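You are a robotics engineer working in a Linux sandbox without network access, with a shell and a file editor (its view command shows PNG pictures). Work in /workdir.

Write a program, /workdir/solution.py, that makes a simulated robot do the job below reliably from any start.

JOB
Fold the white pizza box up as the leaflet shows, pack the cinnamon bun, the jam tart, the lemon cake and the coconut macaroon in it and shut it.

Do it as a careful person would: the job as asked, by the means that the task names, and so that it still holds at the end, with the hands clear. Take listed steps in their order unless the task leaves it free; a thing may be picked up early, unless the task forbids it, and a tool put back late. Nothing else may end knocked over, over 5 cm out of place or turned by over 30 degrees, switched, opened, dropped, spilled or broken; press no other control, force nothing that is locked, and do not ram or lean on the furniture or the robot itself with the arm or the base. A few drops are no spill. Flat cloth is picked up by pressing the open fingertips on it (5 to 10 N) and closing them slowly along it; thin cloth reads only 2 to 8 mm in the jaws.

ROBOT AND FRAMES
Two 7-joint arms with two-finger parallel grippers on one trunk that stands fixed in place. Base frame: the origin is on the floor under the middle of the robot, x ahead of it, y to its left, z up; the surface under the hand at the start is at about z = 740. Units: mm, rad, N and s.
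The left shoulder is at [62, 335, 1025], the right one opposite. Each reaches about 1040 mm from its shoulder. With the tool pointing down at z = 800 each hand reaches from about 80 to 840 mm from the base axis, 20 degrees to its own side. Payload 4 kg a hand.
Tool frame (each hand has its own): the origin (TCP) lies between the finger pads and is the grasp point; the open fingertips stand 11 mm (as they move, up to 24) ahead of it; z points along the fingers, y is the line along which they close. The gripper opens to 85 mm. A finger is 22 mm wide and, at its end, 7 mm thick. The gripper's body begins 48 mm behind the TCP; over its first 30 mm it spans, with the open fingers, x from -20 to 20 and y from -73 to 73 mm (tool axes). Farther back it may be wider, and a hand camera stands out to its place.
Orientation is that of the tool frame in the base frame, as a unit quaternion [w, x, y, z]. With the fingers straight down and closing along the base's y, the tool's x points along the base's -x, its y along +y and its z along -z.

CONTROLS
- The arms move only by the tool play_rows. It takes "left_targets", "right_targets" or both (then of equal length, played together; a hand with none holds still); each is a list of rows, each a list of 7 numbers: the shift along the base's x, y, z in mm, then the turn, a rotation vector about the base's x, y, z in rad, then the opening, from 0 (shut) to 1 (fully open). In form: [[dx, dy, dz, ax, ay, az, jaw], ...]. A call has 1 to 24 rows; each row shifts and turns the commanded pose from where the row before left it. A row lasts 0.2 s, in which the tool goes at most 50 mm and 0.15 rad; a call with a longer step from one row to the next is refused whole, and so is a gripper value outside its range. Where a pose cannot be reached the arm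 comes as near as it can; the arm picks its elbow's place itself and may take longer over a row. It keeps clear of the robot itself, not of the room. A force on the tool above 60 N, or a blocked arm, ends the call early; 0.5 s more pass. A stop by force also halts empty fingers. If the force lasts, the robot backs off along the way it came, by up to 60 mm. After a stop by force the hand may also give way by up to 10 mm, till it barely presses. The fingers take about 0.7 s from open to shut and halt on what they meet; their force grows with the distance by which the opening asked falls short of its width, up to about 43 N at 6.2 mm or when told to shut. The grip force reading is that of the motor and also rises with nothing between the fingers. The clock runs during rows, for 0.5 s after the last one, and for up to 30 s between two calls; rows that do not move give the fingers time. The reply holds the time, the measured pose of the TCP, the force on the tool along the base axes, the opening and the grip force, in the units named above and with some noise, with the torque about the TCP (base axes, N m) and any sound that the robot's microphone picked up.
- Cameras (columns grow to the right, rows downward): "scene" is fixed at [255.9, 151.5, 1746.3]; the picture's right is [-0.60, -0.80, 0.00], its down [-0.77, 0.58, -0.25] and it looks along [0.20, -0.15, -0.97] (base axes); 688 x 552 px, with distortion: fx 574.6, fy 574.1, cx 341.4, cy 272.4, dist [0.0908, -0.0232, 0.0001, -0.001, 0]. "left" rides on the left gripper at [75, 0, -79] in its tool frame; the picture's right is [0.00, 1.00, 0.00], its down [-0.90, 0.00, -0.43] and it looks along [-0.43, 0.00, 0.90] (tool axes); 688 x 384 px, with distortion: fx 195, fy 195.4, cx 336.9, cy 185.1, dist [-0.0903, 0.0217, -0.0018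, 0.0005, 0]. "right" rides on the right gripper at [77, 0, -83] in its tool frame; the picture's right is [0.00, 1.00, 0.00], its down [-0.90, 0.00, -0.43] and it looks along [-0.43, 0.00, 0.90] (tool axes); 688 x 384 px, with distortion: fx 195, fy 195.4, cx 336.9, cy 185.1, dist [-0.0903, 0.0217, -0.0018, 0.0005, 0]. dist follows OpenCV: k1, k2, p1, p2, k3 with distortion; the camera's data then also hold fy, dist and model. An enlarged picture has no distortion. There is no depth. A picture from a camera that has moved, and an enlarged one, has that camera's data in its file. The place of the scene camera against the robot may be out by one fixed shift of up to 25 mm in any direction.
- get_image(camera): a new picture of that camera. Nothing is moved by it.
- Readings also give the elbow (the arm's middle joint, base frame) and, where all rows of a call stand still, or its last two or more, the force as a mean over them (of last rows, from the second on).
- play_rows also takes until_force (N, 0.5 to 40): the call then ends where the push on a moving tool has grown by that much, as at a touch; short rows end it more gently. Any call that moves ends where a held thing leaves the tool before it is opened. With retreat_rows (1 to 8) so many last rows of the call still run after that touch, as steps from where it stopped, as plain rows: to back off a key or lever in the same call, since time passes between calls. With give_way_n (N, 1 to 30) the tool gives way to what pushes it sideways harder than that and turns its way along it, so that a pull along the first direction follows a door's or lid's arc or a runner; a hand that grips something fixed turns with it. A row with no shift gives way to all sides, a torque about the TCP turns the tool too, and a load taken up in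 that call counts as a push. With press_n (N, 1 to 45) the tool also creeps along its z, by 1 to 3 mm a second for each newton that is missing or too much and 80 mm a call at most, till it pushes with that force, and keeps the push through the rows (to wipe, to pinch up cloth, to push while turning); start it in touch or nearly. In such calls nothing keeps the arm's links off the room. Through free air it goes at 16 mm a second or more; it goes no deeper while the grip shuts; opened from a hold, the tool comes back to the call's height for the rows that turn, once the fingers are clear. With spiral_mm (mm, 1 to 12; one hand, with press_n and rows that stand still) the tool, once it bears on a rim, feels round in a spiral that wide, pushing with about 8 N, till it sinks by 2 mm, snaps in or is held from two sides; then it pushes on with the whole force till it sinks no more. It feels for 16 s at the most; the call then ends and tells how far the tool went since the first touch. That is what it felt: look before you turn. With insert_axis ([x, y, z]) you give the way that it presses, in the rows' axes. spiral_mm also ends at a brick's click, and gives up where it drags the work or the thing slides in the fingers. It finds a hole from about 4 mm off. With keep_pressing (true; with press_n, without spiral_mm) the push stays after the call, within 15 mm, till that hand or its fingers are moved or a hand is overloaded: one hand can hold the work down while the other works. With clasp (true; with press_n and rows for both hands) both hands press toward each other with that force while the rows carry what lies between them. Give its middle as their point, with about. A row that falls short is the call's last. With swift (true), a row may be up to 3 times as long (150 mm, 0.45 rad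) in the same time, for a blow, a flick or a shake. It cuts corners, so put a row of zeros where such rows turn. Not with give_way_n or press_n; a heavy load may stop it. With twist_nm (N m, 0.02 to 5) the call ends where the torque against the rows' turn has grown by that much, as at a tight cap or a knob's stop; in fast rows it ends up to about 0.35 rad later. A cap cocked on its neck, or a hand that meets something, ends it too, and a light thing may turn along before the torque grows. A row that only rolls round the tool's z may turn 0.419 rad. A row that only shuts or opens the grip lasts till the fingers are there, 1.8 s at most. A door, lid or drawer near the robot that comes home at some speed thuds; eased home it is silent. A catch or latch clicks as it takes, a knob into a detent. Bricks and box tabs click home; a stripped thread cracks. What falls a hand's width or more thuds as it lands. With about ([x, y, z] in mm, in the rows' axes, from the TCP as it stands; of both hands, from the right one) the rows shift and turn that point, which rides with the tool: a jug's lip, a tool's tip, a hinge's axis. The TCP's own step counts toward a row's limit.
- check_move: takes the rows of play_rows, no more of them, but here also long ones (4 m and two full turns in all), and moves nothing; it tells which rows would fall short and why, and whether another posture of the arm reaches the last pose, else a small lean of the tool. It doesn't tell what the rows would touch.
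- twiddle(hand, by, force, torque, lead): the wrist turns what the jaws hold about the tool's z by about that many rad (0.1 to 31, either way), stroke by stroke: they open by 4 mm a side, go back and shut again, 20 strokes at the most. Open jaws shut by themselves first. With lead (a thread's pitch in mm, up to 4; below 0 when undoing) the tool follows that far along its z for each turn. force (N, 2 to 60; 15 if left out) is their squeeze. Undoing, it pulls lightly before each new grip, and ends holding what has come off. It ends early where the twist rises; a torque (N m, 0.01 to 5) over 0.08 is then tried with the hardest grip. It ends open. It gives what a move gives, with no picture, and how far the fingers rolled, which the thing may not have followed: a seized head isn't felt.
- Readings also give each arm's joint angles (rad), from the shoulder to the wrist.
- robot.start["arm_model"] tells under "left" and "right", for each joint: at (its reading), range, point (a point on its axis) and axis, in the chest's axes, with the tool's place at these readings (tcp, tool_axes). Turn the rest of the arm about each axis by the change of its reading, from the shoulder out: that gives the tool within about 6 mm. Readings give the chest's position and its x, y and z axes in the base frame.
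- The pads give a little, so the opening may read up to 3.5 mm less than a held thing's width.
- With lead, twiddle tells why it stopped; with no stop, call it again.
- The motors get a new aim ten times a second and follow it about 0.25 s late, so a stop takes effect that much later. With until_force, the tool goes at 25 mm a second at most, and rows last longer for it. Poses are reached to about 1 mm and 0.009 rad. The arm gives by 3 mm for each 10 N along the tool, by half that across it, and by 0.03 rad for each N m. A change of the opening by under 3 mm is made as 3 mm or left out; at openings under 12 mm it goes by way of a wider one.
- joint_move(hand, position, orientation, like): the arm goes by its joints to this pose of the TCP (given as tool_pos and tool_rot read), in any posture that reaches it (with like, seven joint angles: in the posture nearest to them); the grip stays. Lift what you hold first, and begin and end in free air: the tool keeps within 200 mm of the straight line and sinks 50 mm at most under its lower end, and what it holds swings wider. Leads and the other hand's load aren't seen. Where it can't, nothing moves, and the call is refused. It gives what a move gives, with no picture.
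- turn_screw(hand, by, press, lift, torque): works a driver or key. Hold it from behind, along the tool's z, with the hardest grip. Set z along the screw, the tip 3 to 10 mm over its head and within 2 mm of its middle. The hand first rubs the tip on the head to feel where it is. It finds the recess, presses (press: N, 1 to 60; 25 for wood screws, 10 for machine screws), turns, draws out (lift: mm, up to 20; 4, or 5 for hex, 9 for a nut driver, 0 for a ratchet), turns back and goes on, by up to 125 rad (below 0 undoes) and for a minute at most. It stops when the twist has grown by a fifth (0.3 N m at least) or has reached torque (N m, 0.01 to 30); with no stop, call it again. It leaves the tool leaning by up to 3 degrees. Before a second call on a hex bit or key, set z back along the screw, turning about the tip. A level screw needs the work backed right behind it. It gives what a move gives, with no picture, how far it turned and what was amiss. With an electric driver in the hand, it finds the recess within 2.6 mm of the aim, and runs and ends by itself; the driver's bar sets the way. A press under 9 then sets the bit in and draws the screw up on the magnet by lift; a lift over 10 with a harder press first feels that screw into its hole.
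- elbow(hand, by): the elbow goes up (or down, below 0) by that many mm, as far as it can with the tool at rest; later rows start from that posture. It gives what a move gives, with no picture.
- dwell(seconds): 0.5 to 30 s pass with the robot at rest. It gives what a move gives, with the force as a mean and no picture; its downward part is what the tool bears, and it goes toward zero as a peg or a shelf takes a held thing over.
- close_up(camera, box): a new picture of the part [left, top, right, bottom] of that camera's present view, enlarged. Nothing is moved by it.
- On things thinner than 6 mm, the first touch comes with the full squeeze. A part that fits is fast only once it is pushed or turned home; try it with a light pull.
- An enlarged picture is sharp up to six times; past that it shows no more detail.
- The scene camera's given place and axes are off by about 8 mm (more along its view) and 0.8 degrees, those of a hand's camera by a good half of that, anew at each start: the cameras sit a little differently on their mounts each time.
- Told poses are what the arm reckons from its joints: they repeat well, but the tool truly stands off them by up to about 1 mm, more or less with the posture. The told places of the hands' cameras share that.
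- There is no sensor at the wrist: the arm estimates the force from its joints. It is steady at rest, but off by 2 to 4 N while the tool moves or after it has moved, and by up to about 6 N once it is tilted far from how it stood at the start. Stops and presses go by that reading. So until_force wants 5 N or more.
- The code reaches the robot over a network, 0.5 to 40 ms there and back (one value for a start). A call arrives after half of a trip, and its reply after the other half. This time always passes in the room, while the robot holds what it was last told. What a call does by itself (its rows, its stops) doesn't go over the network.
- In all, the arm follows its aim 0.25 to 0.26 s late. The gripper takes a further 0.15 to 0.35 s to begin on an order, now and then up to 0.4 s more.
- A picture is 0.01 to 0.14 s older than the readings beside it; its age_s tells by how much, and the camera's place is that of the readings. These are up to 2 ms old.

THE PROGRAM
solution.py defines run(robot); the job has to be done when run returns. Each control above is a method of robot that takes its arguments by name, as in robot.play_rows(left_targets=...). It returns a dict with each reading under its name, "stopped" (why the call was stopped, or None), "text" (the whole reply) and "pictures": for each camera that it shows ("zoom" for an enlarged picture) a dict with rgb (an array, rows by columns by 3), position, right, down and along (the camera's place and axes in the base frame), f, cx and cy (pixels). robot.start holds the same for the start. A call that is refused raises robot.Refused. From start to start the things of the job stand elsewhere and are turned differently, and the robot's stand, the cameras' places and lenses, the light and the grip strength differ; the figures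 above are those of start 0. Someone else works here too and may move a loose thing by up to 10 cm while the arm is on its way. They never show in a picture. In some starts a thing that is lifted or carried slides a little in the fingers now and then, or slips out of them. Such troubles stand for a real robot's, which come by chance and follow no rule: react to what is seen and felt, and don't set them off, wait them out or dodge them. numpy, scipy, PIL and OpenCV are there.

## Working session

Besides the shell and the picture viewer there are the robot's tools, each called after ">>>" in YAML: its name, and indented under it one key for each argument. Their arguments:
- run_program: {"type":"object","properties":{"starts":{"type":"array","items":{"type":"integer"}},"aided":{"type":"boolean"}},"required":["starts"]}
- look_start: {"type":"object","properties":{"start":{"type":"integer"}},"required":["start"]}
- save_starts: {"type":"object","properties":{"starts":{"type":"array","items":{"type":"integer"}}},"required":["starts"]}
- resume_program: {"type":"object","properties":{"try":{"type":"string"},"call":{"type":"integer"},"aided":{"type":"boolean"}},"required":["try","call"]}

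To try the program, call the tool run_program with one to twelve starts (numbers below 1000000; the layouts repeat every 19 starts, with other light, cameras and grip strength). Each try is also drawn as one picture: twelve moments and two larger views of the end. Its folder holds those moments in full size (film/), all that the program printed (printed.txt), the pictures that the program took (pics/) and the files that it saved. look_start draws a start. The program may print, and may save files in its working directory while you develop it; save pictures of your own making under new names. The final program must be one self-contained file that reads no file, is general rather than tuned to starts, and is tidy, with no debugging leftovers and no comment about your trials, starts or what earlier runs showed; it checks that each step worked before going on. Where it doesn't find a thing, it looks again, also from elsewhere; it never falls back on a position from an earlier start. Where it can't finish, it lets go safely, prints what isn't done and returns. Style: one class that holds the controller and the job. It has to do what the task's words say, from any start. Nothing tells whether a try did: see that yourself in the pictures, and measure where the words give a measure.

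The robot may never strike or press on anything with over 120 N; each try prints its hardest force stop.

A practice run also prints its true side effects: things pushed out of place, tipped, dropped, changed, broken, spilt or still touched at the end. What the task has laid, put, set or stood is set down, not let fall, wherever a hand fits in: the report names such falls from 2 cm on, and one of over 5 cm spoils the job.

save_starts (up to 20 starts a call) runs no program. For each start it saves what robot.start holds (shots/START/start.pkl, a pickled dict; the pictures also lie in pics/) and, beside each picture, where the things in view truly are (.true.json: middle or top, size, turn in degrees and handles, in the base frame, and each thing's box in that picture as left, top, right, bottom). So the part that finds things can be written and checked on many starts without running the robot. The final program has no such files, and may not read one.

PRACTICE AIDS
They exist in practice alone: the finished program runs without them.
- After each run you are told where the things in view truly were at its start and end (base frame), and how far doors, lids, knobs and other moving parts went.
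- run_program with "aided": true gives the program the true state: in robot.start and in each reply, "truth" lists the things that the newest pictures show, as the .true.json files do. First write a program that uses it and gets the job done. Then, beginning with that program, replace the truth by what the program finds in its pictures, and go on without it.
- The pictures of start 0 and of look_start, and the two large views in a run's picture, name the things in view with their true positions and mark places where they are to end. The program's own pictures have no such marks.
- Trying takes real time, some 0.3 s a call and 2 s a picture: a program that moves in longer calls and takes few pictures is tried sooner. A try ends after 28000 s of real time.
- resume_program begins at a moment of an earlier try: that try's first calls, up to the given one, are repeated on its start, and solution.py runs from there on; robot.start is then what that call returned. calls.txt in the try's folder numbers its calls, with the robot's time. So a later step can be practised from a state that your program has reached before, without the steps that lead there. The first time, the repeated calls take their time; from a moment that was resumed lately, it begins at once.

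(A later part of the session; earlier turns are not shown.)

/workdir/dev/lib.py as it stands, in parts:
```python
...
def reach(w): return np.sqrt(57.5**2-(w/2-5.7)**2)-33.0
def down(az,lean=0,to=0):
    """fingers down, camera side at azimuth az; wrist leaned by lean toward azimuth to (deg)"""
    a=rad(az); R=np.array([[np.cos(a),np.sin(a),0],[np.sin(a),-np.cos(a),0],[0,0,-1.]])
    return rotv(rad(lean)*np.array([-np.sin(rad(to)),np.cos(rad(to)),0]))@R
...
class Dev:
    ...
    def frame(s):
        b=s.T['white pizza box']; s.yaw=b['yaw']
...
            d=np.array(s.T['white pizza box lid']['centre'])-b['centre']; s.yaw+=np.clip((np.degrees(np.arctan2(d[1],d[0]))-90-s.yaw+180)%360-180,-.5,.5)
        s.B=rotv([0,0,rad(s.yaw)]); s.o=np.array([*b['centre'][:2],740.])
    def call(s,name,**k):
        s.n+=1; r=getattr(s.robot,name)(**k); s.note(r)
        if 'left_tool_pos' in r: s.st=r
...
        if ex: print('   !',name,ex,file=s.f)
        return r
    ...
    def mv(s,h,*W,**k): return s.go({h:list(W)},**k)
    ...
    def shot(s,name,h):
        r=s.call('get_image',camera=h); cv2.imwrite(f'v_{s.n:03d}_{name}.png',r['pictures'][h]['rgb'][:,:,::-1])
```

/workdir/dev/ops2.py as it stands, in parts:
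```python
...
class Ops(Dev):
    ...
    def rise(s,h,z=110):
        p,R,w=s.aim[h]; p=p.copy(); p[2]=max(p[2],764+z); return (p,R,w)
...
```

View /workdir/pics/s.png

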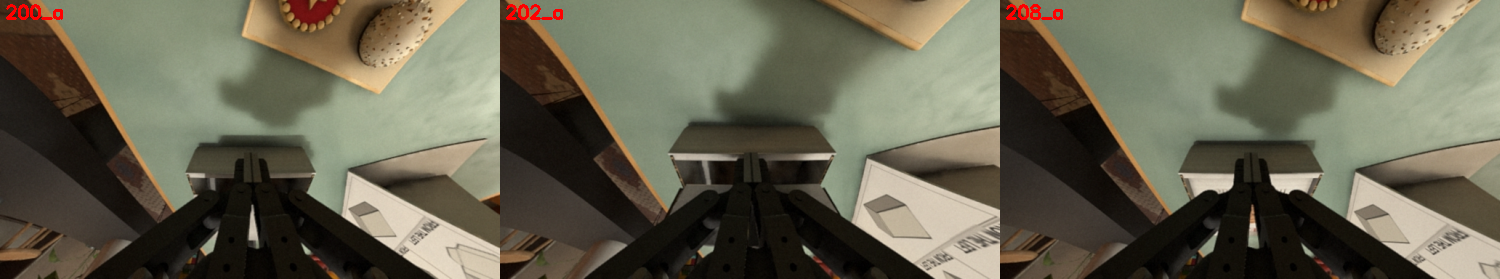

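```bash
cd /workdir && ls && ls dev runs && cat dev/lib.py
```

```text
dev
pics
runs
shots
solution.py
start0
dev:
common.py
e1.py
fitc.py
geo.py
lib.py
mk.sh
ops.py
ops2.py
r1.py
r2.py
show.py

runs:
002_start12
003_start7
004_start13
005_start10
006_start10
007_start10
008_start10
009_start10
010_start10
011_start10
012_start10
013_start10
014_start10
015_start10
016_start10
017_start12
018_start12
019_start12
020_start12
021_start12
022_start12
023_start12
024_start12
025_start12
026_start12
027_start12
028_start12
029_start12
030_start12
031_start12
import numpy as np, cv2, pickle, time
from scipy.spatial.transform import Rotation as Rot
np.set_printoptions(precision=1,suppress=True,linewidth=200)
rad=np.radians
UP=np.array([0,0,1.])
def rotv(v): return cv2.Rodrigues(np.asarray(v,float))[0]
def logr(R): return Rot.from_matrix(R).as_rotvec()
def reach(w): return np.sqrt(57.5**2-(w/2-5.7)**2)-33.0
def down(az,lean=0,to=0):
    """fingers down, camera side at azimuth az; wrist leaned by lean toward azimuth to (deg)"""
    a=rad(az); R=np.array([[np.cos(a),np.sin(a),0],[np.sin(a),-np.cos(a),0],[0,0,-1.]])
    return rotv(rad(lean)*np.array([-np.sin(rad(to)),np.cos(rad(to)),0]))@R
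SHORT={'right side':'RS','left side':'LS','right front ear':'RFE','left front ear':'LFE','right back ear':'RBE','left back ear':'LBE','front wall':'FW','wall top':'WT','inner wall':'IW','back wall':'BW','lid':'LID','right lid wing':'RW','left lid wing':'LW','lid flap':'FL'}
def proj(p,P):
    d=np.asarray(P,float)-p['position']; z=d@p['along']; x=d@p['right']/z; y=d@p['down']/z
    k=p.get('dist',np.zeros(5)); r=x*x+y*y; s=1+k[0]*r+k[1]*r*r
    return np.stack([p['cx']+p['f']*(x*s+2*k[2]*x*y+k[3]*(r+2*x*x)),p['cy']+p.get('fy',p['f'])*(y*s+k[2]*(r+2*y*y)+2*k[3]*x*y)],-1)
class Dev:
    def __init__(s,robot):
        s.robot=robot; s.st=robot.start; s.T={}; s.ang={}; s.f=open('log.txt','w'); s.t0=time.time(); s.n=0
        s.scene=robot.start.get('pictures',{}).get('scene')
        if 'left_tool_pos' not in s.st: s.call('dwell',seconds=0.5)
        s.note(s.st); s.aim={}
        for h in('left','right'): s.aim[h]=(*s.meas(h),float(np.clip(s.st[h+'_opening'],0,85)))
        s.frame(); s.hist={}; s.pre={}
        if s.st['time_s']>0.01:
            import glob
            h=pickle.load(open(glob.glob(f'/workdir/runs/{RES[0]}*/hist.pkl')[0],'rb')); s.__dict__.update([v for v in h.values() if v['n']<=RES[1]][-1]); s.n=RES[1]; s.note(s.st)
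    def key(s): return s.n
    def keep(s):
        s.hist[s.key()]=dict(H=getattr(s,'H',None),aim=dict(s.aim),n=s.n,o=s.o.copy(),B=s.B.copy(),yaw=s.yaw,scene=s.scene and {k:v for k,v in s.scene.items() if k!='rgb'}); pickle.dump(s.hist,open('hist.pkl','wb'))
    def note(s,r):
        s.fresh=set()
        for t in r.get('truth',[]):
            s.T[t['name']]=t; k=SHORT.get(t['name'][16:])
            if k: s.ang[k]=t['now']; s.fresh.add(k)
    def frame(s):
        b=s.T['white pizza box']; s.yaw=b['yaw']
        if 'LID' in s.fresh and s.ang.get('BW',99)<10:
            d=np.array(s.T['white pizza box lid']['centre'])-b['centre']; s.yaw+=np.clip((np.degrees(np.arctan2(d[1],d[0]))-90-s.yaw+180)%360-180,-.5,.5)
        s.B=rotv([0,0,rad(s.yaw)]); s.o=np.array([*b['centre'][:2],740.])
    def call(s,name,**k):
        s.n+=1; r=getattr(s.robot,name)(**k); s.note(r)
        if 'left_tool_pos' in r: s.st=r
        ex=[l for l in r['text'].split('\n') if not l.startswith(('left_','right_','chest','time_s','stops so far')) and 'of its own' not in l and 'joints allow' not in l and l!='taken']
        if ex: print('   !',name,ex,file=s.f)
        return r
    def meas(s,h): return np.array(s.st[h+'_tool_pos']),Rot.from_quat(np.roll(s.st[h+'_tool_rot'],-1)).as_matrix()
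    def P(s,p,R,w=0,off=(0,0,0)):
        R=s.B@R; return (s.o+s.B@np.array(p,float)-R@(np.array(off)+[0,0,reach(w)]),R,w)
    def tip(s,h):
        p,R=s.meas(h); return s.B.T@(p+R[:,2]*reach(s.st[h+'_opening'])-s.o)
    def log(s,m,hs=('left','right')):
        b=s.T['white pizza box']
        print(f"{s.n} {m} ",*[f"{h[0]}{s.tip(h)} F{s.B.T@s.st[h+'_force']}"+(f" w{s.st[h+'_opening']:.1f}" if s.st[h+'_opening']>.2 else '') for h in hs],'box',(s.B.T@(b['centre']-s.o)).round().astype(int),round((b['yaw']-s.yaw+180)%360-180),b['tilt'],' '.join(f'{k}{s.ang[k]:.0f}' for k in SHORT.values() if k in s.fresh and abs(s.ang[k]-s.pre.get(k,0))>.9),file=s.f,flush=True)
        s.pre.update({k:s.ang[k] for k in s.fresh if abs(s.ang[k]-s.pre.get(k,0))>.9})
    def dense(s,h,W,step,turn=.14):
        out=[];a=s.aim[h]
        for b in W:
            v=logr(b[1]@a[1].T); n=max(1,int(np.ceil(max(np.linalg.norm(b[0]-a[0])/step,np.linalg.norm(v)/turn))))
            out+=[(a[0]+(b[0]-a[0])*i/n,rotv(v*i/n)@a[1],b[2]) for i in range(1,n+1)]; a=b
        return out
    def go(s,W,step=40,turn=.14,**k):
        D={h:s.dense(h,w,step,turn) for h,w in W.items()}; n=max(map(len,D.values()))
        for h in D: D[h]+=[D[h][-1]]*(n-len(D[h]))
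        i=0
        while i<n:
            A={}
            for h in D:
                rows=[]
                for b in D[h][i:i+24]:
                    a=s.aim[h]; d=b[0]-a[0]; d*=min(1,49/(np.linalg.norm(d)+1e-9)); v=logr(b[1]@a[1].T); v*=min(1,.149/(np.linalg.norm(v)+1e-9))
                    rows.append([*map(float,d),*map(float,v),float(b[2]/85)]); s.aim[h]=(a[0]+d,rotv(v)@a[1],b[2])
                A[h+'_targets']=rows
            r=s.call('play_rows',**A,**k)
            if r['stopped'] or 'out of reach' in r['text']:
                for h in D: s.aim[h]=(*s.meas(h),s.aim[h][2])
                s.keep()
                if 'left the tool' not in str(r['stopped']): return r
                import re; i+=int(re.search(r'row (\d+)',r['text']).group(1)); continue
            s.keep(); i+=24
        return r
    def mv(s,h,*W,**k): return s.go({h:list(W)},**k)
    def jm(s,h,P,az=None):
        sg=1 if h=='right' else -1; d=P[0]-[60,-330*sg,0]; hd=np.arctan2(d[1],d[0]); az=np.arctan2(P[1][1,0],P[1][0,0])
        j7=(az-hd+np.pi)%(2*np.pi)-np.pi
        s.call('joint_move',hand=h,position=list(map(float,P[0])),orientation=list(map(float,np.roll(Rot.from_matrix(P[1]).as_quat(),1))),like=[float(sg*hd),.6,0,1.4,0,1.1,float(sg*j7)])
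        s.aim[h]=(P[0],P[1],s.aim[h][2]); s.keep()
    def zoom(s,name,p=(0,0,20),w=150):
        if s.scene is None: s.scene=s.call('get_image',camera='scene')['pictures']['scene']
        P=s.o+s.B@np.array(p,float); c=proj(s.scene,P); w=w*s.scene['f']/np.linalg.norm(P-s.scene['position'])
        c=np.clip(c,[w,w*.8],[687-w,551-w*.8])
        r=s.call('close_up',camera='scene',box=[int(c[0]-w),int(c[1]-w*.8),int(c[0]+w),int(c[1]+w*.8)])
        cv2.imwrite(f'v_{s.n:03d}_{name}.png',r['pictures']['zoom']['rgb'][:,:,::-1])
    def shot(s,name,h):
        r=s.call('get_image',camera=h); cv2.imwrite(f'v_{s.n:03d}_{name}.png',r['pictures'][h]['rgb'][:,:,::-1])
```

```bash
cd /workdir && cat dev/ops2.py && cat dev/e1.py && cat dev/mk.sh && cat dev/show.py
```

```text
def unit(az): return np.array([np.cos(rad(az)),np.sin(rad(az)),0])
class Ops(Dev):
    def give(s,h,f,at=None):
        f=s.B@np.array(f,float); e=(s.aim[h][0] if at is None else at)-[60,335 if h=='left' else -335,0]; e[2]=0; e/=np.linalg.norm(e)
        return .8*f*[1,1,0]+.22*f[2]*e+(.62*f[2]+.22*(f@e))*UP
    def Pf(s,h,p,R,w=0,off=(0,0,0),f=(0,0,0)):
        P=s.P(p,R,w,off); return (P[0]+s.give(h,f,P[0]),P[1],P[2])
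    def force(s,h): return -s.B.T@np.array(s.st[h+'_force'])
    def trim(s,F,g=1):
        W={}
        for h,f in F.items():
            m=s.meas(h)[0]; d=s.aim[h][0]+g*s.give(h,np.array(f)-s.force(h))-m; W[h]=[(m+d*min(1,32/np.linalg.norm(d)),*s.aim[h][1:])]
        s.go(W,step=5)
    def rise(s,h,z=110):
        p,R,w=s.aim[h]; p=p.copy(); p[2]=max(p[2],764+z); return (p,R,w)
    def hold(s,h,xy,R,f=30):
        s.mv(h,s.rise(h,85),s.P((*xy,85),R),s.P((*xy,12),R))
        s.H=(h,(*xy,3+8*abs(R[2,0])+5.5*abs(R[2,1])),R); s.brace((0,0,-f)); s.trim({h:(0,0,-f)})
    def brace(s,f):
        h,p,R=s.H; s.mv(h,s.Pf(h,p,R,f=f),step=6)
    def unhold(s,z=100):
        h,p,R=s.H; p=s.tip(h); R=s.B.T@s.aim[h][1]; s.mv(h,s.P(p,R),s.P(p+[0,0,5],R),s.P(p+[0,0,z],R),step=30)
    def lift(s,h,hinge,az,L,cam,N,key,hf=35,top=36,st=(3.5,6)):
        n=unit(az); R=down(cam); sg=np.sign(R[:,1]@n); off=np.array((0,-5.5*sg,0)); hg=np.array([*hinge,0])
        P=lambda x,z,f=(0,0,0):s.Pf(h,hg+n*x+UP*z,R,0,off,f)
        H=s.H[0]
        s.mv(h,s.rise(h,80),P(L+6,80),P(L+6,8))
        s.mv(h,P(L+6,0,-4*UP),P(L,0,-4*UP),P(L,0,-4*UP-n*N*.6),step=4)
        for _ in range(2): s.trim({h:-n*N-3*UP,H:n*N*.5-hf*UP})
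        s.log('push'); o=''
        for i in range(14):
            q=s.tip(h)+R@off-hg; x,z=q@n,q[2]; a=np.arctan2(z,x); u=n*np.cos(a)+UP*np.sin(a); t=UP*np.cos(a)-n*np.sin(a); f=s.force(h)
            o+=f' | {np.degrees(a):.0f}/{s.ang.get(key):.0f} r{np.hypot(x,z):.1f} N{-f@u:.0f} T{f@t:.1f}'
            if -f@u<N*.3 or a>rad(top): break
            d=s.give(h,-u*(N+f@u))*.7+s.B@(t*(st[0] if a<.25 else st[1]))
            s.mv(h,(s.aim[h][0]+d,*s.aim[h][1:]),step=3.1)
        print(o,file=s.f)
        s.go({h:[P(x,z),P(L+14,z)],H:[(s.aim[H][0]+s.give(H,-n*N*.5+UP*(hf-25)),*s.aim[H][1:])]},step=15); s.log('rel',[])
    def arc(s,h,hinge,az,L,R,angles,T=5):
        n=unit(az); hg=np.array([*hinge,1.5]); W=[]
        pts=np.array([(x,y*k,-z) for x in(-8,8) for k in(1,-1) for y,z in((5.5,0),(11,6.5),(12.5,11))])@R.T
        for a in rad(angles):
            u=n*np.cos(a)+UP*np.sin(a); m=n*np.sin(a)-UP*np.cos(a)
            if a<rad(95):
                c=L*u+1.5*m; p=c+12.5*n; p[2]=max(c[2]-15,0); f=-n*T
            else:
                p=(L-8)*u+1.5*m; k=pts[np.argmin(pts@m)]; p=p-n*(k@n)-UP*k[2]; f=-m*T
            W.append(s.Pf(h,hg+p,R,f=f))
        return W
    def bend(s,h,hinge,az,L,R,top,t=6,T=5):
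        n=unit(az); hg=np.array([*hinge,1.5])
        W=s.arc(h,hinge,az,L,R,[15,30,45,60,75,90,*np.linspace(105,top,5)],T)
        s.mv(h,s.P(hg+n*(L+19)+UP*2,R),s.P(hg+n*(L+14),R),*W,step=15); s.log('bent',[h]); s.call('dwell',seconds=t); s.log('held',[h])
        s.mv(h,*s.arc(h,hinge,az,L,R,np.linspace(top,.6*top-15,5),0),step=20); s.mv(h,s.rise(h,80)); s.log('rel',[])
    def ear(s,h,sx,sy,R,top=145,t=4,a0=-15):
        hg=np.array([sx*77,sy*78.2,8])
        def E(a,r=40):
            a=rad(a); u=np.array([-sx*np.sin(a),sy*np.cos(a),0]); n=np.array([sx*np.cos(a),sy*np.sin(a),0])
            nx,ny=abs(n@R[:,0]),abs(n@R[:,1])
            return hg+u*r+n*(1.5+max(11*nx+5.5*ny,7*nx+22*ny))
        s.mv(h,s.rise(h,75),s.P(E(a0)+70*UP,R),s.P(E(a0)+10*UP,R))
        W=[s.P(E(a),R) for a in np.linspace(a0,top,13)]
        s.mv(h,*W,step=20); s.log('ear',[h]); s.call('dwell',seconds=t)
        s.mv(h,*[s.P(E(a),R) for a in np.linspace(top,75,7)],s.P(E(75)+70*UP,R),step=25); s.log('rel',[])
    def front(s,h,cam=180,w=42):
        R=down(cam)
        Q=lambda yb,z,w=w:s.P((0,yb-w/2,z),R,w)
        s.mv(h,Q(-170,25,0),Q(-170,62,0),*[s.P((0,-147,62),R,44)]*4,s.P((0,-147,22),R,44),step=20)
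        s.mv(h,*[s.P((0,-141,21),R,20)]*2,*[s.P((0,-138,21),R,0)]*4); s.log('pinch',[h])
        for fs in((10,20,30),(45,60),(70,80,88,95)):
            s.mv(h,*[s.Pf(h,(0,-81.7-55.7*np.cos(f),21+55.7*np.sin(f)),R,f=(0,4*np.sin(f),4*np.cos(f))) for f in rad(fs)],step=10); s.log('arc',[h])
        s.call('dwell',seconds=4); s.shot('pinch',h)
        s.mv(h,*[s.P((0,-82,80),R,70)]*4,s.P((0,-90,115),R,70),step=15); s.log('rel',[h])
    def over(s,h,cam=180):
        R=down(cam); Q=lambda y,z,f=(0,0,0):s.Pf(h,(0,y,z),R,f=f)
        s.mv(h,s.P((0,-150,115),R,70),*[Q(-150,115)]*3,Q(-150,45),step=25)
        s.mv(h,Q(-125,42),Q(-95,48),Q(-85,66),Q(-68,76),Q(-52,70),Q(-42,57),step=10); s.log('over',[h])
        s.mv(h,Q(-43,45,(0,0,-5)),Q(-46,38,(0,0,-6)),step=6); s.log('down',[h]); s.call('dwell',seconds=5); s.shot('down',h)
        s.mv(h,Q(-46,58),Q(-70,80),Q(-100,90),Q(-140,100),step=15); s.log('rel',[h])
    def roll(s,h,cam=180):
        def F(y,z,lean,w):
            R=down(cam,lean,-90); return s.P((0,y,z),R,w,(0,-np.sign(R[1,1])*w/2,0))
        s.mv(h,*[F(-185,100,0,85)]*3,F(-150,60,55,85),F(-135,36,55,85),step=30)
        s.mv(h,F(-107,35,55,85),F(-95,42,55,85),F(-82,44,55,85),step=8); s.log('wall',[h]); s.shot('wall',h)
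        s.mv(h,*[F(-82,44,55,w) for w in(77,69,61,53,46,46)]); s.log('hook',[h])
        for bs in(((-30,44),(-15,41),(0,38)),((15,35),(30,32),(45,32)),((55,29),(63,26))):
            W=[]
            for b,fz in bs:
                b=rad(b); y=2.7+36*np.cos(b)+1.5*np.sin(b); z=57-36*np.sin(b)+1.5*np.cos(b)-fz
                W.append(F(-82,fz-2,max(0,np.degrees(np.arctan2(z,y))),np.hypot(y,z)))
            s.mv(h,*W,step=3,turn=.08); s.log('roll',[h])
        s.shot('roll',h)
        s.mv(h,F(-83,12,0,20),step=4); s.log('deep',[h])
        for w in(16,12,8):
            s.mv(h,*[F(-83+(w<10),12,0,w)]*3); s.log(f'w{w} {s.st[h+"_finger_force"]}',[h])
        s.shot('shut',h); R=down(cam)
        s.mv(h,*[s.P((0,-78,12),R,22)]*3); s.log('open',[h])
    def shut(s,A,B):
        def L(y,z,lean):
            return s.P((0,y,z),down(-90,lean,-90),0,(-11,0,0))
        s.mv(A,s.rise(A,85),L(-100,90,35),L(-100,38,35),L(-83,38,35),step=25)
        R=down(180,20,90)
        def Q(bw,lid,r=120):
            a=rad(bw); b=rad(bw+lid); return s.P((0,81.6+49*np.cos(a)+r*np.cos(b)+9*np.sin(b),1.5+49*np.sin(a)+r*np.sin(b)-3*np.cos(b)),R)
        s.mv(B,Q(50,10),Q(70,0),Q(80,0),Q(90,0),Q(90,15,115),Q(90,30,100),Q(90,45,85),Q(90,66,72),step=20); s.log('push',[B])
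        def S(e,lean=None,w=None):
            e=rad(e); U=np.array([0,81.6-70*np.cos(e)+1.5*np.sin(e),50.5+70*np.sin(e)+1.5*np.cos(e)]); d=np.array([0,84,27])-U
            R=down(180,np.degrees(np.arctan2(-d[2],d[1])) if lean is None else lean,90); w=min(85,np.linalg.norm(d)) if w is None else w
            return s.P(U,R,w,(0,-np.sign(R[1,1])*w/2,0))
        s.mv(B,*[S(24,20,w) for w in np.linspace(0,85,12)],S(24),step=10); s.log('straddle',[B])
        s.mv(A,L(-110,38,35),L(-112,72,8),step=15); s.shot('a',A)
        s.mv(A,L(-95,70,8),L(-82,63,8),L(-67,57,8),step=5); s.log('tuck'); s.shot('a',A)
        s.mv(B,S(18),S(11),step=4,until_force=20); s.log('in')
        s.mv(A,L(-100,60,8),step=15); s.log('out',[])
        s.mv(B,S(5),S(-2),step=4,until_force=20); s.log('down',[B]); s.call('dwell',seconds=6); s.log('held',[B])
        p,R,w=s.aim[B]; s.mv(B,(p+s.B@[0,10,5],R,w),(p+s.B@[0,60,80],R,w),step=10); s.log('rel',[]); s.shot('a',A)
        s.call('dwell',seconds=20); s.log('later',[])
RES=('026',169)
def run(robot):
    s=Ops(robot); A,B='left','right'; s.frame()
    s.bend(B,(0,283.4),90,41.6,down(180,15,90),106,3); s.frame()
    s.unhold(); s.hold(A,(0,-20),down(-90,25,-90),20); s.frame()
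    for sx in(-1,1): s.ear(B,sx,1,down(90),164,5,55); s.frame()
    def G(a,z=18,w=0,lean=0):
        M=rotv([rad(a),0,0]); R=down(180,lean,-90); return s.P(np.array([0,81.6,1.5])+M@[0,203,0]-R[:,2]*z,R,w)
    s.mv(B,G(0,70,60),G(0,70,60),G(0,18,60),*[G(0)]*4); s.log('pinch')
    s.mv(B,*[G(a,lean=a*.6) for a in range(5,51,5)],step=20); s.log('up'); s.call('dwell',seconds=3)
    s.mv(B,*[G(a,lean=a*.6) for a in range(50,19,-5)],*[G(20,18,50)]*3,G(20,70,50),step=20); s.log('rel')
    R=down(180,20,90)
    s.mv(B,s.P((0,330,140),R),s.P((0,315,10),R))
    def Q(bw,lid,r=140):
        a=rad(bw); b=rad(bw+lid); return s.P((0,81.6+49*np.cos(a)+r*np.cos(b)+9*np.sin(b),1.5+49*np.sin(a)+r*np.sin(b)-3*np.cos(b)),R)
    s.mv(B,*[s.P((0,81.6+202*np.cos(a)+3,202*np.sin(a)-25),R) for a in rad([12,20,30,40,50,60])],step=20); s.log('push',[B])
    s.mv(B,Q(70,0),Q(80,0),Q(90,0),Q(90,20),step=20); s.log('push',[B]); s.call('dwell',seconds=5)
    s.mv(B,Q(90,0),Q(60,0),Q(45,0),step=20); s.log('rel',[B])
    s.unhold(75); s.frame(); s.log('free',[])
    s.shut(A,B)
#!/bin/bash
cd /workdir/dev; cat lib.py "$@" > ../solution.py
import sys,glob,cv2,numpy as np,os
d=sorted(glob.glob('/workdir/runs/*'))[-1]
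a=sys.argv[1:]
if a and a[0].startswith('@'): d=glob.glob('/workdir/runs/'+a[0][1:]+'*')[0]; a=a[1:]
print(d)
if os.path.exists(d+'/log.txt') and 'q' not in a:
    import re; print(re.sub(r'\[ +','[',re.sub(' +',' ',open(d+'/log.txt').read())))
if os.path.exists('/workdir/pics/s.png'): os.remove('/workdir/pics/s.png')
fs=sorted(glob.glob(d+'/v_*.png'))
if fs:
    n=len(fs); c=1 if n==1 else 2 if n in(2,4) else 3 if n<=9 else 4; W=min(688,1500//c); H=int(W*max(cv2.imread(f).shape[0]/cv2.imread(f).shape[1] for f in fs)); ims=[]
    for f in fs:
        im=cv2.imread(f); k=min(W/im.shape[1],H/im.shape[0]); im=cv2.resize(im,None,fx=k,fy=k,interpolation=cv2.INTER_AREA)[:H,:W]
        o=np.zeros((H,W,3),np.uint8); o[:im.shape[0],:im.shape[1]]=im; cv2.putText(o,os.path.basename(f)[2:-4],(5,18),0,.6,(0,0,255),2); ims.append(o)
    while len(ims)%c: ims.append(ims[0]*0)
    cv2.imwrite('/workdir/pics/s.png',np.vstack([np.hstack(ims[i:i+c]) for i in range(0,len(ims),c)]))
```

```bash
cd /workdir && cat dev/common.py dev/geo.py && sed -n '/^class Ex\|^def run/,$p' runs/024_start12/solution.py | head -80
```

```text
import json,numpy as np,cv2,glob,pickle
from scipy.spatial.transform import Rotation as Rot
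np.set_printoptions(precision=2,suppress=True,linewidth=160)
def loadpic(path):
    p={k:(np.array(v) if isinstance(v,list) else v) for k,v in json.load(open(path[:-4]+'.json')).items()}
    p['rgb']=cv2.imread(path)[:,:,::-1].copy(); return p
def proj(p,P):
    d=np.asarray(P,float)-p['position']; z=d@p['along']; x=d@p['right']/z; y=d@p['down']/z
    k=p.get('dist',np.zeros(5)); r=x*x+y*y; s=1+k[0]*r+k[1]*r*r
    return np.stack([p['cx']+p['f']*(x*s+2*k[2]*x*y+k[3]*(r+2*x*x)),p['cy']+p.get('fy',p['f'])*(y*s+k[2]*(r+2*y*y)+2*k[3]*x*y)],-1)
def rect(p,o,ex,ey,xr,yr,s):
    X,Y=np.meshgrid(np.arange(xr[0],xr[1],1/s),np.arange(yr[0],yr[1],1/s))
    uv=proj(p,np.array(o)+X[...,None]*np.array(ex)+Y[...,None]*np.array(ey)).astype(np.float32)
    return cv2.remap(p['rgb'],uv[...,0],uv[...,1],cv2.INTER_CUBIC)
def grid(im,xr,yr,s,step=10,col=(255,0,0)):
    o=im.copy()
    for x in range(int(np.ceil(xr[0]/step))*step,int(xr[1]),step):
        cv2.line(o,(int((x-xr[0])*s),0),(int((x-xr[0])*s),im.shape[0]),col,1)
    for y in range(int(np.ceil(yr[0]/step))*step,int(yr[1]),step):
        cv2.line(o,(0,int((y-yr[0])*s)),(im.shape[1],int((y-yr[0])*s)),col,1)
    o=cv2.addWeighted(o,.3,im,.7,0)
    for x in range(int(np.ceil(xr[0]/step/2))*step*2,int(xr[1]),2*step): cv2.putText(o,str(x),(int((x-xr[0])*s),12),0,.4,(255,0,255),1)
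    for y in range(int(np.ceil(yr[0]/step/2))*step*2,int(yr[1]),2*step): cv2.putText(o,str(y),(0,int((y-yr[0])*s)),0,.4,(255,0,255),1)
    return o
class Arm:
    def __init__(s,m,chest=(0,0,1024.9)):
        s.at=np.array(m['at']);s.rng=np.array(m['range']);s.pt=np.array(m['point'])+chest;s.ax=np.array(m['axis']);s.ax/=np.linalg.norm(s.ax,axis=1)[:,None]
        s.tcp=np.array(m['tcp'])+chest;s.R=np.array(m['tool_axes']).T
    def fk(s,q):
        R=np.eye(3);t=np.zeros(3);P=[];A=[]
        for i in range(7):
            P.append(R@s.pt[i]+t);A.append(R@s.ax[i])
            r=cv2.Rodrigues(s.ax[i]*(q[i]-s.at[i]))[0]
            t=R@(s.pt[i]-r@s.pt[i])+t;R=R@r
        return R@s.tcp+t,R@s.R,np.array(P),np.array(A)
    def ik(s,p,R,q,n=60):
        q=np.array(q,float)
        for _ in range(n):
            pp,RR,P,A=s.fk(q);e=np.r_[(p-pp)/300,cv2.Rodrigues(R@RR.T)[0].ravel()]
            if np.abs(e).max()<1e-3:return q,True
            J=np.vstack([np.cross(A,pp-P).T/300,A.T]);d=J.T@np.linalg.solve(J@J.T+.003*np.eye(6),e)
            q=np.clip(q+d*min(1,.4/np.abs(d).max()),s.rng[:,0],s.rng[:,1])
        return q,False
import json,numpy as np,pickle
def things(i):
    T={}
    for c in ['scene','left','right']:
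        for t in json.load(open(f'/workdir/shots/{i}/pics/000_{c}.true.json'))['things']: T[t['name']]=t
    return T
if __name__=='__main__':
    np.set_printoptions(precision=2,suppress=True)
    A={}
    for i in range(19):
        T=things(i); b=T['white pizza box']
        # refine yaw with symmetric parts
        pts=[T[n][k] for n in T for k in ('centre','pivot') if n.split('box ')[-1] in ('front wall','wall top','inner wall','back wall','lid','lid flap') and k in T[n]]+[b['centre']]
        pts=np.array(pts)[:,:2]; m=pts.mean(0); d=np.linalg.svd(pts-m)[2][0]
        a=np.radians(b['yaw']); ey=np.array([-np.sin(a),np.cos(a)]); 
        if d@ey<0:d=-d
        ey=d; ex=np.array([ey[1],-ey[0]]); c=np.array(b['centre'][:2]); c=c+ex*((m-c)@ex)
        R=np.array([ex,ey])
        for n,t in T.items():
            if 'pivot' in t:
                A.setdefault(n,[]).append(np.r_[R@(np.array(t['pivot'][:2])-c),R@(np.array(t['centre'][:2])-c),R@np.array(t['axis'][:2]),R@(np.array(t['handles'][0][:2])-c) if 'handles' in t else [0,0]])
        print(i,[ (n,T[n]['centre'],T[n].get('size'),T[n].get('yaw')) for n in T if n in('pizza box leaflet','small cake board')])
    for n in A: print(n,len(A[n]),np.mean(A[n],0),np.std(A[n],0).max())
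def run(robot):
    s=Ops(robot); A,B='left','right'; h=A; R=down(180)
    s.mv(h,s.P((-45,-78.4,13),R,22),*[s.P((-45,-78.4,13),R,8)]*4,step=10); s.log('cage',[h])
    s.unhold(70); Rb=down(90,35,90)
    s.mv(B,s.P((45,-20,75),Rb),s.P((45,-84,70),Rb),step=15); s.log('above')
    for f in(15,25,35,45):
        s.mv(B,s.Pf(B,(45,-84,58),Rb,f=(0,0,-f)),step=3); s.log(f'push {s.st[h+"_finger_force"]}')
    s.call('dwell',seconds=3); s.log('dwell',[])
    s.mv(h,*[s.P((-45,-78.4,13),R,0)]*4); s.log('shut',[h]); s.shot('a',h); s.shot('a',B)
    s.mv(h,*[s.P((-45,-78.4,13),R,16)]*4); s.log('open',[h])
    s.mv(B,s.P((45,-84,60),Rb),s.P((45,-84,70),Rb),s.P((45,20,90),Rb),step=15); s.log('off',[])
    p=s.tip(h); s.mv(h,*[s.P(p,R,60)]*4,s.P(p+[20,20,90],R,60)); s.log('open',[h]); s.shot('a',h)
```

View /workdir/start0/pics/000_scene.png

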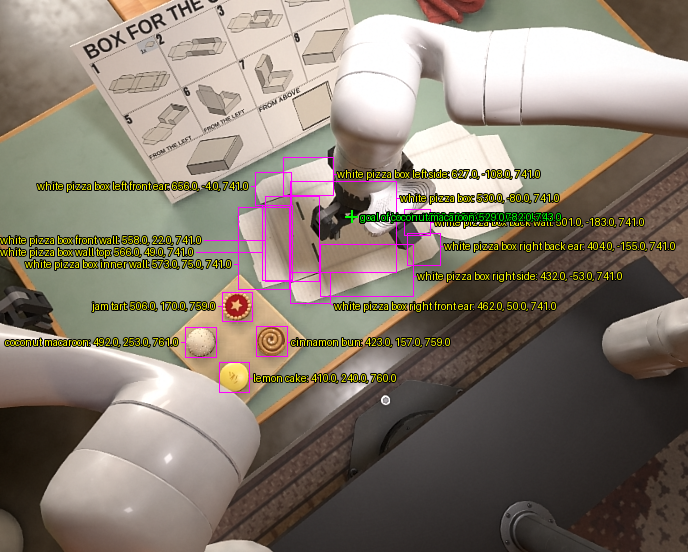

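```bash
cd /workdir && cat runs/031_start12/log.txt | cut -c1-220; ls runs/031_start12 runs/031_start12/film runs/031_start12/pics; cat shots/12/pics/000_scene.true.json | python3 -c "
import json,sys
d=json.load(sys.stdin)
for t in d['things']: print(t)
print({k:v for k,v in d.items() if k!='things'})"
```

```text
170 bent  r[ -0.2 280.7  23.2] F[-1.4  4.5  2.1] box [0 0 2] 0 0 RS90 LS90 RBE84 LBE80 IW86 RW97 LW97 FL114
171 held  r[ -0.2 280.7  23.2] F[-1.8  4.3  2.2] box [0 0 2] 0 0 
173 rel  box [0 0 2] 0 0 FL64
179 ear  r[-42.4  45.4   8.1] F[0.1 3.3 5. ] box [0 0 1] 0 0 LBE154
181 rel  box [-1  0  1] 0 0 LBE86
183 ear  r[42.6 45.7  8. ] F[-1.4  1.6  4.9] box [0 0 1] 0 0 RBE158
185 rel  box [0 0 1] 0 0 RBE94
186 pinch  l[  1.8 -19.8   7.1] F[-0.   0.5 20.1] r[  1.1 284.8  17.9] F[-1.2  1.9  2.8] w2.8 box [0 0 1] 0 0 FL90
187 up  l[  1.9 -19.7   6.9] F[ 0.1  0.6 19.6] r[  1.9 203.5 170.2] F[ 0.8  1.1 -1.5] w2.8 box [0 0 1] 0 0 BW40 LID13 FL67
189 rel  l[  1.8 -19.8   6.9] F[-0.1  0.7 19.6] r[  1.4 272.7 139.1] F[ 0.5 -0.1  0.8] w50.4 box [0 0 1] 0 0 BW15 LID-0 FL65
191 push  r[  1.3 185.3 147.5] F[ 1.   0.3 -1.2] box [0 0 1] 0 0 BW52 LID11
192 push  r[  1.3  41.5 180.4] F[-1.   1.1  2.3] box [0 0 1] 0 0 LBE90 BW90 LID19
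194 rel  r[  1.7 221.5 130.1] F[-1.4  1.   2.5] box [0 0 1] 0 0 BW44 LID7
195 free  box [0 0 1] 0 0 
197 push  r[ 1.3 18.5 79.4] F[-0.9  0.2  2.9] box [ 0 -1  1] 0 0 BW90 LID66
198 straddle  r[ 1.5 50.7 51.6] F[-1.1  0.9  2. ] w85.1 box [0 0 1] 0 0 
201 tuck  l[  1.  -79.3  55.1] F[ 1.  -4.7 -1.7] r[ 1.4 50.9 52.6] F[-0.6  1.9  4.7] w85.1 box [ 0 -1  1] 0 0 FW89 WT93 FL99
203 in  l[  0.8 -80.2  55.1] F[ 1.  -4.8 -2.1] r[ 0.7 48.2 45.8] F[-0.1  1.2  6. ] w81.2 box [-1 -2  1] 0 0 LID78 FL108
204 out  box [-1 -2  1] 0 0 LID79 FL96
205 down  r[ 1.2 47.3 36.7] F[ 0.7 -0.6  4. ] w76.4 box [ 0 -4  1] 0 0 RBE91 BW88 LID94 FL86
206 held  r[ 1.  47.3 36.6] F[-0.4 -1.4  3.1] w76.4 box [-1 -4  1] 0 0 
207 rel  box [-1 -3  2] 0 0 
209 later  box [-1 -3  2] 0 0 
runs/031_start12:
calls.txt
film
film.png
hist.pkl
log.txt
pics
printed.txt
solution.py
v_200_a.png
v_202_a.png
v_208_a.png

runs/031_start12/film:
00_247s.png
01_261s.png
02_275s.png
03_293s.png
04_308s.png
05_326s.png
06_345s.png
07_365s.png
08_387s.png
09_409s.png
10_440s.png
11_440s.png

runs/031_start12/pics:
250_left.json
250_left.png
252_left.json
252_left.png
259_left.json
259_left.png
{'name': 'white pizza box', 'centre': [518.0, -2.0, 741.0], 'size': [153.0, 163.0, 3.0], 'yaw': -166.0, 'tilt': 0, 'foot_top_z': [740.0, 743.0], 'box': [238, 271, 363, 372]}
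{'name': 'cinnamon bun', 'centre': [597.0, 335.0, 759.0], 'size': [51.0, 51.0, 21.0], 'yaw': -111.0, 'tilt': 0, 'foot_top_z': [749.0, 770.0], 'box': [256, 174, 281, 194]}
{'name': 'white pizza box inside', 'top': [518.0, -4.0, 743.0], 'size': [126.0, 126.0], 'yaw': -166.0}
{'name': 'jam tart', 'centre': [567.0, 257.0, 759.0], 'size': [50.0, 50.0, 20.0], 'yaw': -31.0, 'tilt': 0, 'foot_top_z': [749.0, 768.0], 'box': [257, 201, 282, 222]}
{'name': 'lemon cake', 'centre': [675.0, 305.0, 760.0], 'size': [48.0, 48.0, 22.0], 'yaw': 49.0, 'tilt': 0, 'foot_top_z': [749.0, 771.0], 'box': [298, 171, 320, 192]}
{'name': 'coconut macaroon', 'centre': [645.0, 227.0, 761.0], 'size': [47.0, 47.0, 25.0], 'yaw': 129.0, 'tilt': 0, 'foot_top_z': [749.0, 774.0], 'box': [299, 199, 324, 221]}
{'name': 'small cake board', 'centre': [621.0, 281.0, 744.0], 'size': [170.0, 170.0, 9.0], 'yaw': 69.0, 'tilt': 0, 'foot_top_z': [740.0, 749.0], 'box': [248, 171, 335, 235]}
{'name': 'white pizza box right side', 'centre': [420.0, -28.0, 741.0], 'moves': 'turns', 'axis': [-0.25, 0.97, 0.0], 'pivot': [444.0, -21.0, 741.0], 'now': -0.0, 'shut_open': [90.0, 0.0], 'box': [216, 314, 294, 387]}
{'name': 'white pizza box right back ear', 'centre': [446.0, -130.0, 741.0], 'handles': [[455.0, -149.0, 741.0]], 'moves': 'turns', 'axis': [-0.97, -0.25, 0.0], 'pivot': [439.0, -103.0, 741.0], 'now': 0.0, 'shut_open': [90.0, 0.0], 'box': [272, 371, 314, 406]}
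{'name': 'white pizza box right front ear', 'centre': [393.0, 77.0, 741.0], 'handles': [[392.0, 100.0, 741.0]], 'moves': 'turns', 'axis': [0.97, 0.25, 0.0], 'pivot': [400.0, 48.0, 741.0], 'now': -0.0, 'shut_open': [90.0, 0.0], 'box': [203, 295, 238, 327]}
{'name': 'white pizza box back wall', 'centre': [544.0, -105.0, 741.0], 'moves': 'turns', 'axis': [-0.97, -0.25, 0.0], 'pivot': [538.0, -82.0, 741.0], 'now': -0.0, 'shut_open': [90.0, 0.0], 'box': [295, 323, 383, 391]}
{'name': 'white pizza box front wall', 'centre': [491.0, 100.0, 741.0], 'moves': 'turns', 'axis': [0.97, 0.25, 0.0], 'pivot': [497.0, 77.0, 741.0], 'now': -0.0, 'shut_open': [90.0, 0.0], 'box': [222, 255, 305, 313]}
{'name': 'white pizza box right lid wing', 'centre': [482.0, -229.0, 741.0], 'handles': [[471.0, -243.0, 741.0]], 'moves': 'turns', 'axis': [-0.25, 0.97, 0.0], 'pivot': [499.0, -221.0, 741.0], 'now': 0.0, 'shut_open': [90.0, 0.0], 'box': [313, 391, 375, 460]}
{'name': 'white pizza box wall top', 'centre': [484.0, 127.0, 741.0], 'moves': 'turns', 'axis': [0.97, 0.25, 0.0], 'pivot': [485.0, 124.0, 741.0], 'now': -0.0, 'shut_open': [90.0, 0.0], 'box': [222, 255, 288, 296]}
{'name': 'white pizza box inner wall', 'centre': [478.0, 154.0, 741.0], 'handles': [[474.0, 170.0, 741.0]], 'moves': 'turns', 'axis': [0.97, 0.25, 0.0], 'pivot': [484.0, 131.0, 741.0], 'now': 0.0, 'shut_open': [90.0, 0.0], 'box': [209, 243, 287, 294]}
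{'name': 'white pizza box left front ear', 'centre': [589.0, 127.0, 741.0], 'handles': [[574.0, 146.0, 741.0]], 'moves': 'turns', 'axis': [0.97, 0.25, 0.0], 'pivot': [597.0, 99.0, 741.0], 'now': -0.0, 'shut_open': [90.0, 0.0], 'box': [289, 245, 326, 271]}
{'time_s': 0.0}
```

```bash
cd /workdir && cat > dev/e1.py <<'EOF'
RES=('031',195)
def run(robot):
    s=Ops(robot); A,B='left','right'; s.frame()
    s.mv(A,s.rise(A,150))
    R=down(0)
    def W(p,z,w): return (np.array([p[0],p[1],z+reach(w)]),R,w)
    s.mv(A,W((560,280),930,85))
    s.shot('board',A)
    for n,ws in(('cinnamon bun',(56,52,49)),('jam tart',(56,51,47)),('lemon cake',(54,50,47)),('coconut macaroon',(53,49,46,43))):
        t=s.T[n]; c=np.array(t['centre']); print(n,t,file=s.f)
        s.mv(A,W(c,800,64),W(c,800,64),W(c,751,64),step=20)
        for w in ws:
            r=s.mv(A,*[W(c,751,w)]*5); print(w,r['left_opening'],r['left_finger_force'],r['left_force'],file=s.f)
        r=s.mv(A,W(c,761,w),step=5); s.shot(n[:3],A); print('up',r['left_opening'],r['left_finger_force'],r['left_force'],s.T[n],file=s.f)
        r=s.call('dwell',seconds=5); print('dw',r['left_opening'],r['left_finger_force'],r['left_force'],s.T[n],file=s.f)
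        s.mv(A,W(c,751,w),*[W(c,751,64)]*4,W(c,800,64),step=10)
        print('after',s.T[n],file=s.f)
    s.shot('end',A)
EOF
dev/mk.sh ops2.py e1.py
```

```text
(no output)
```

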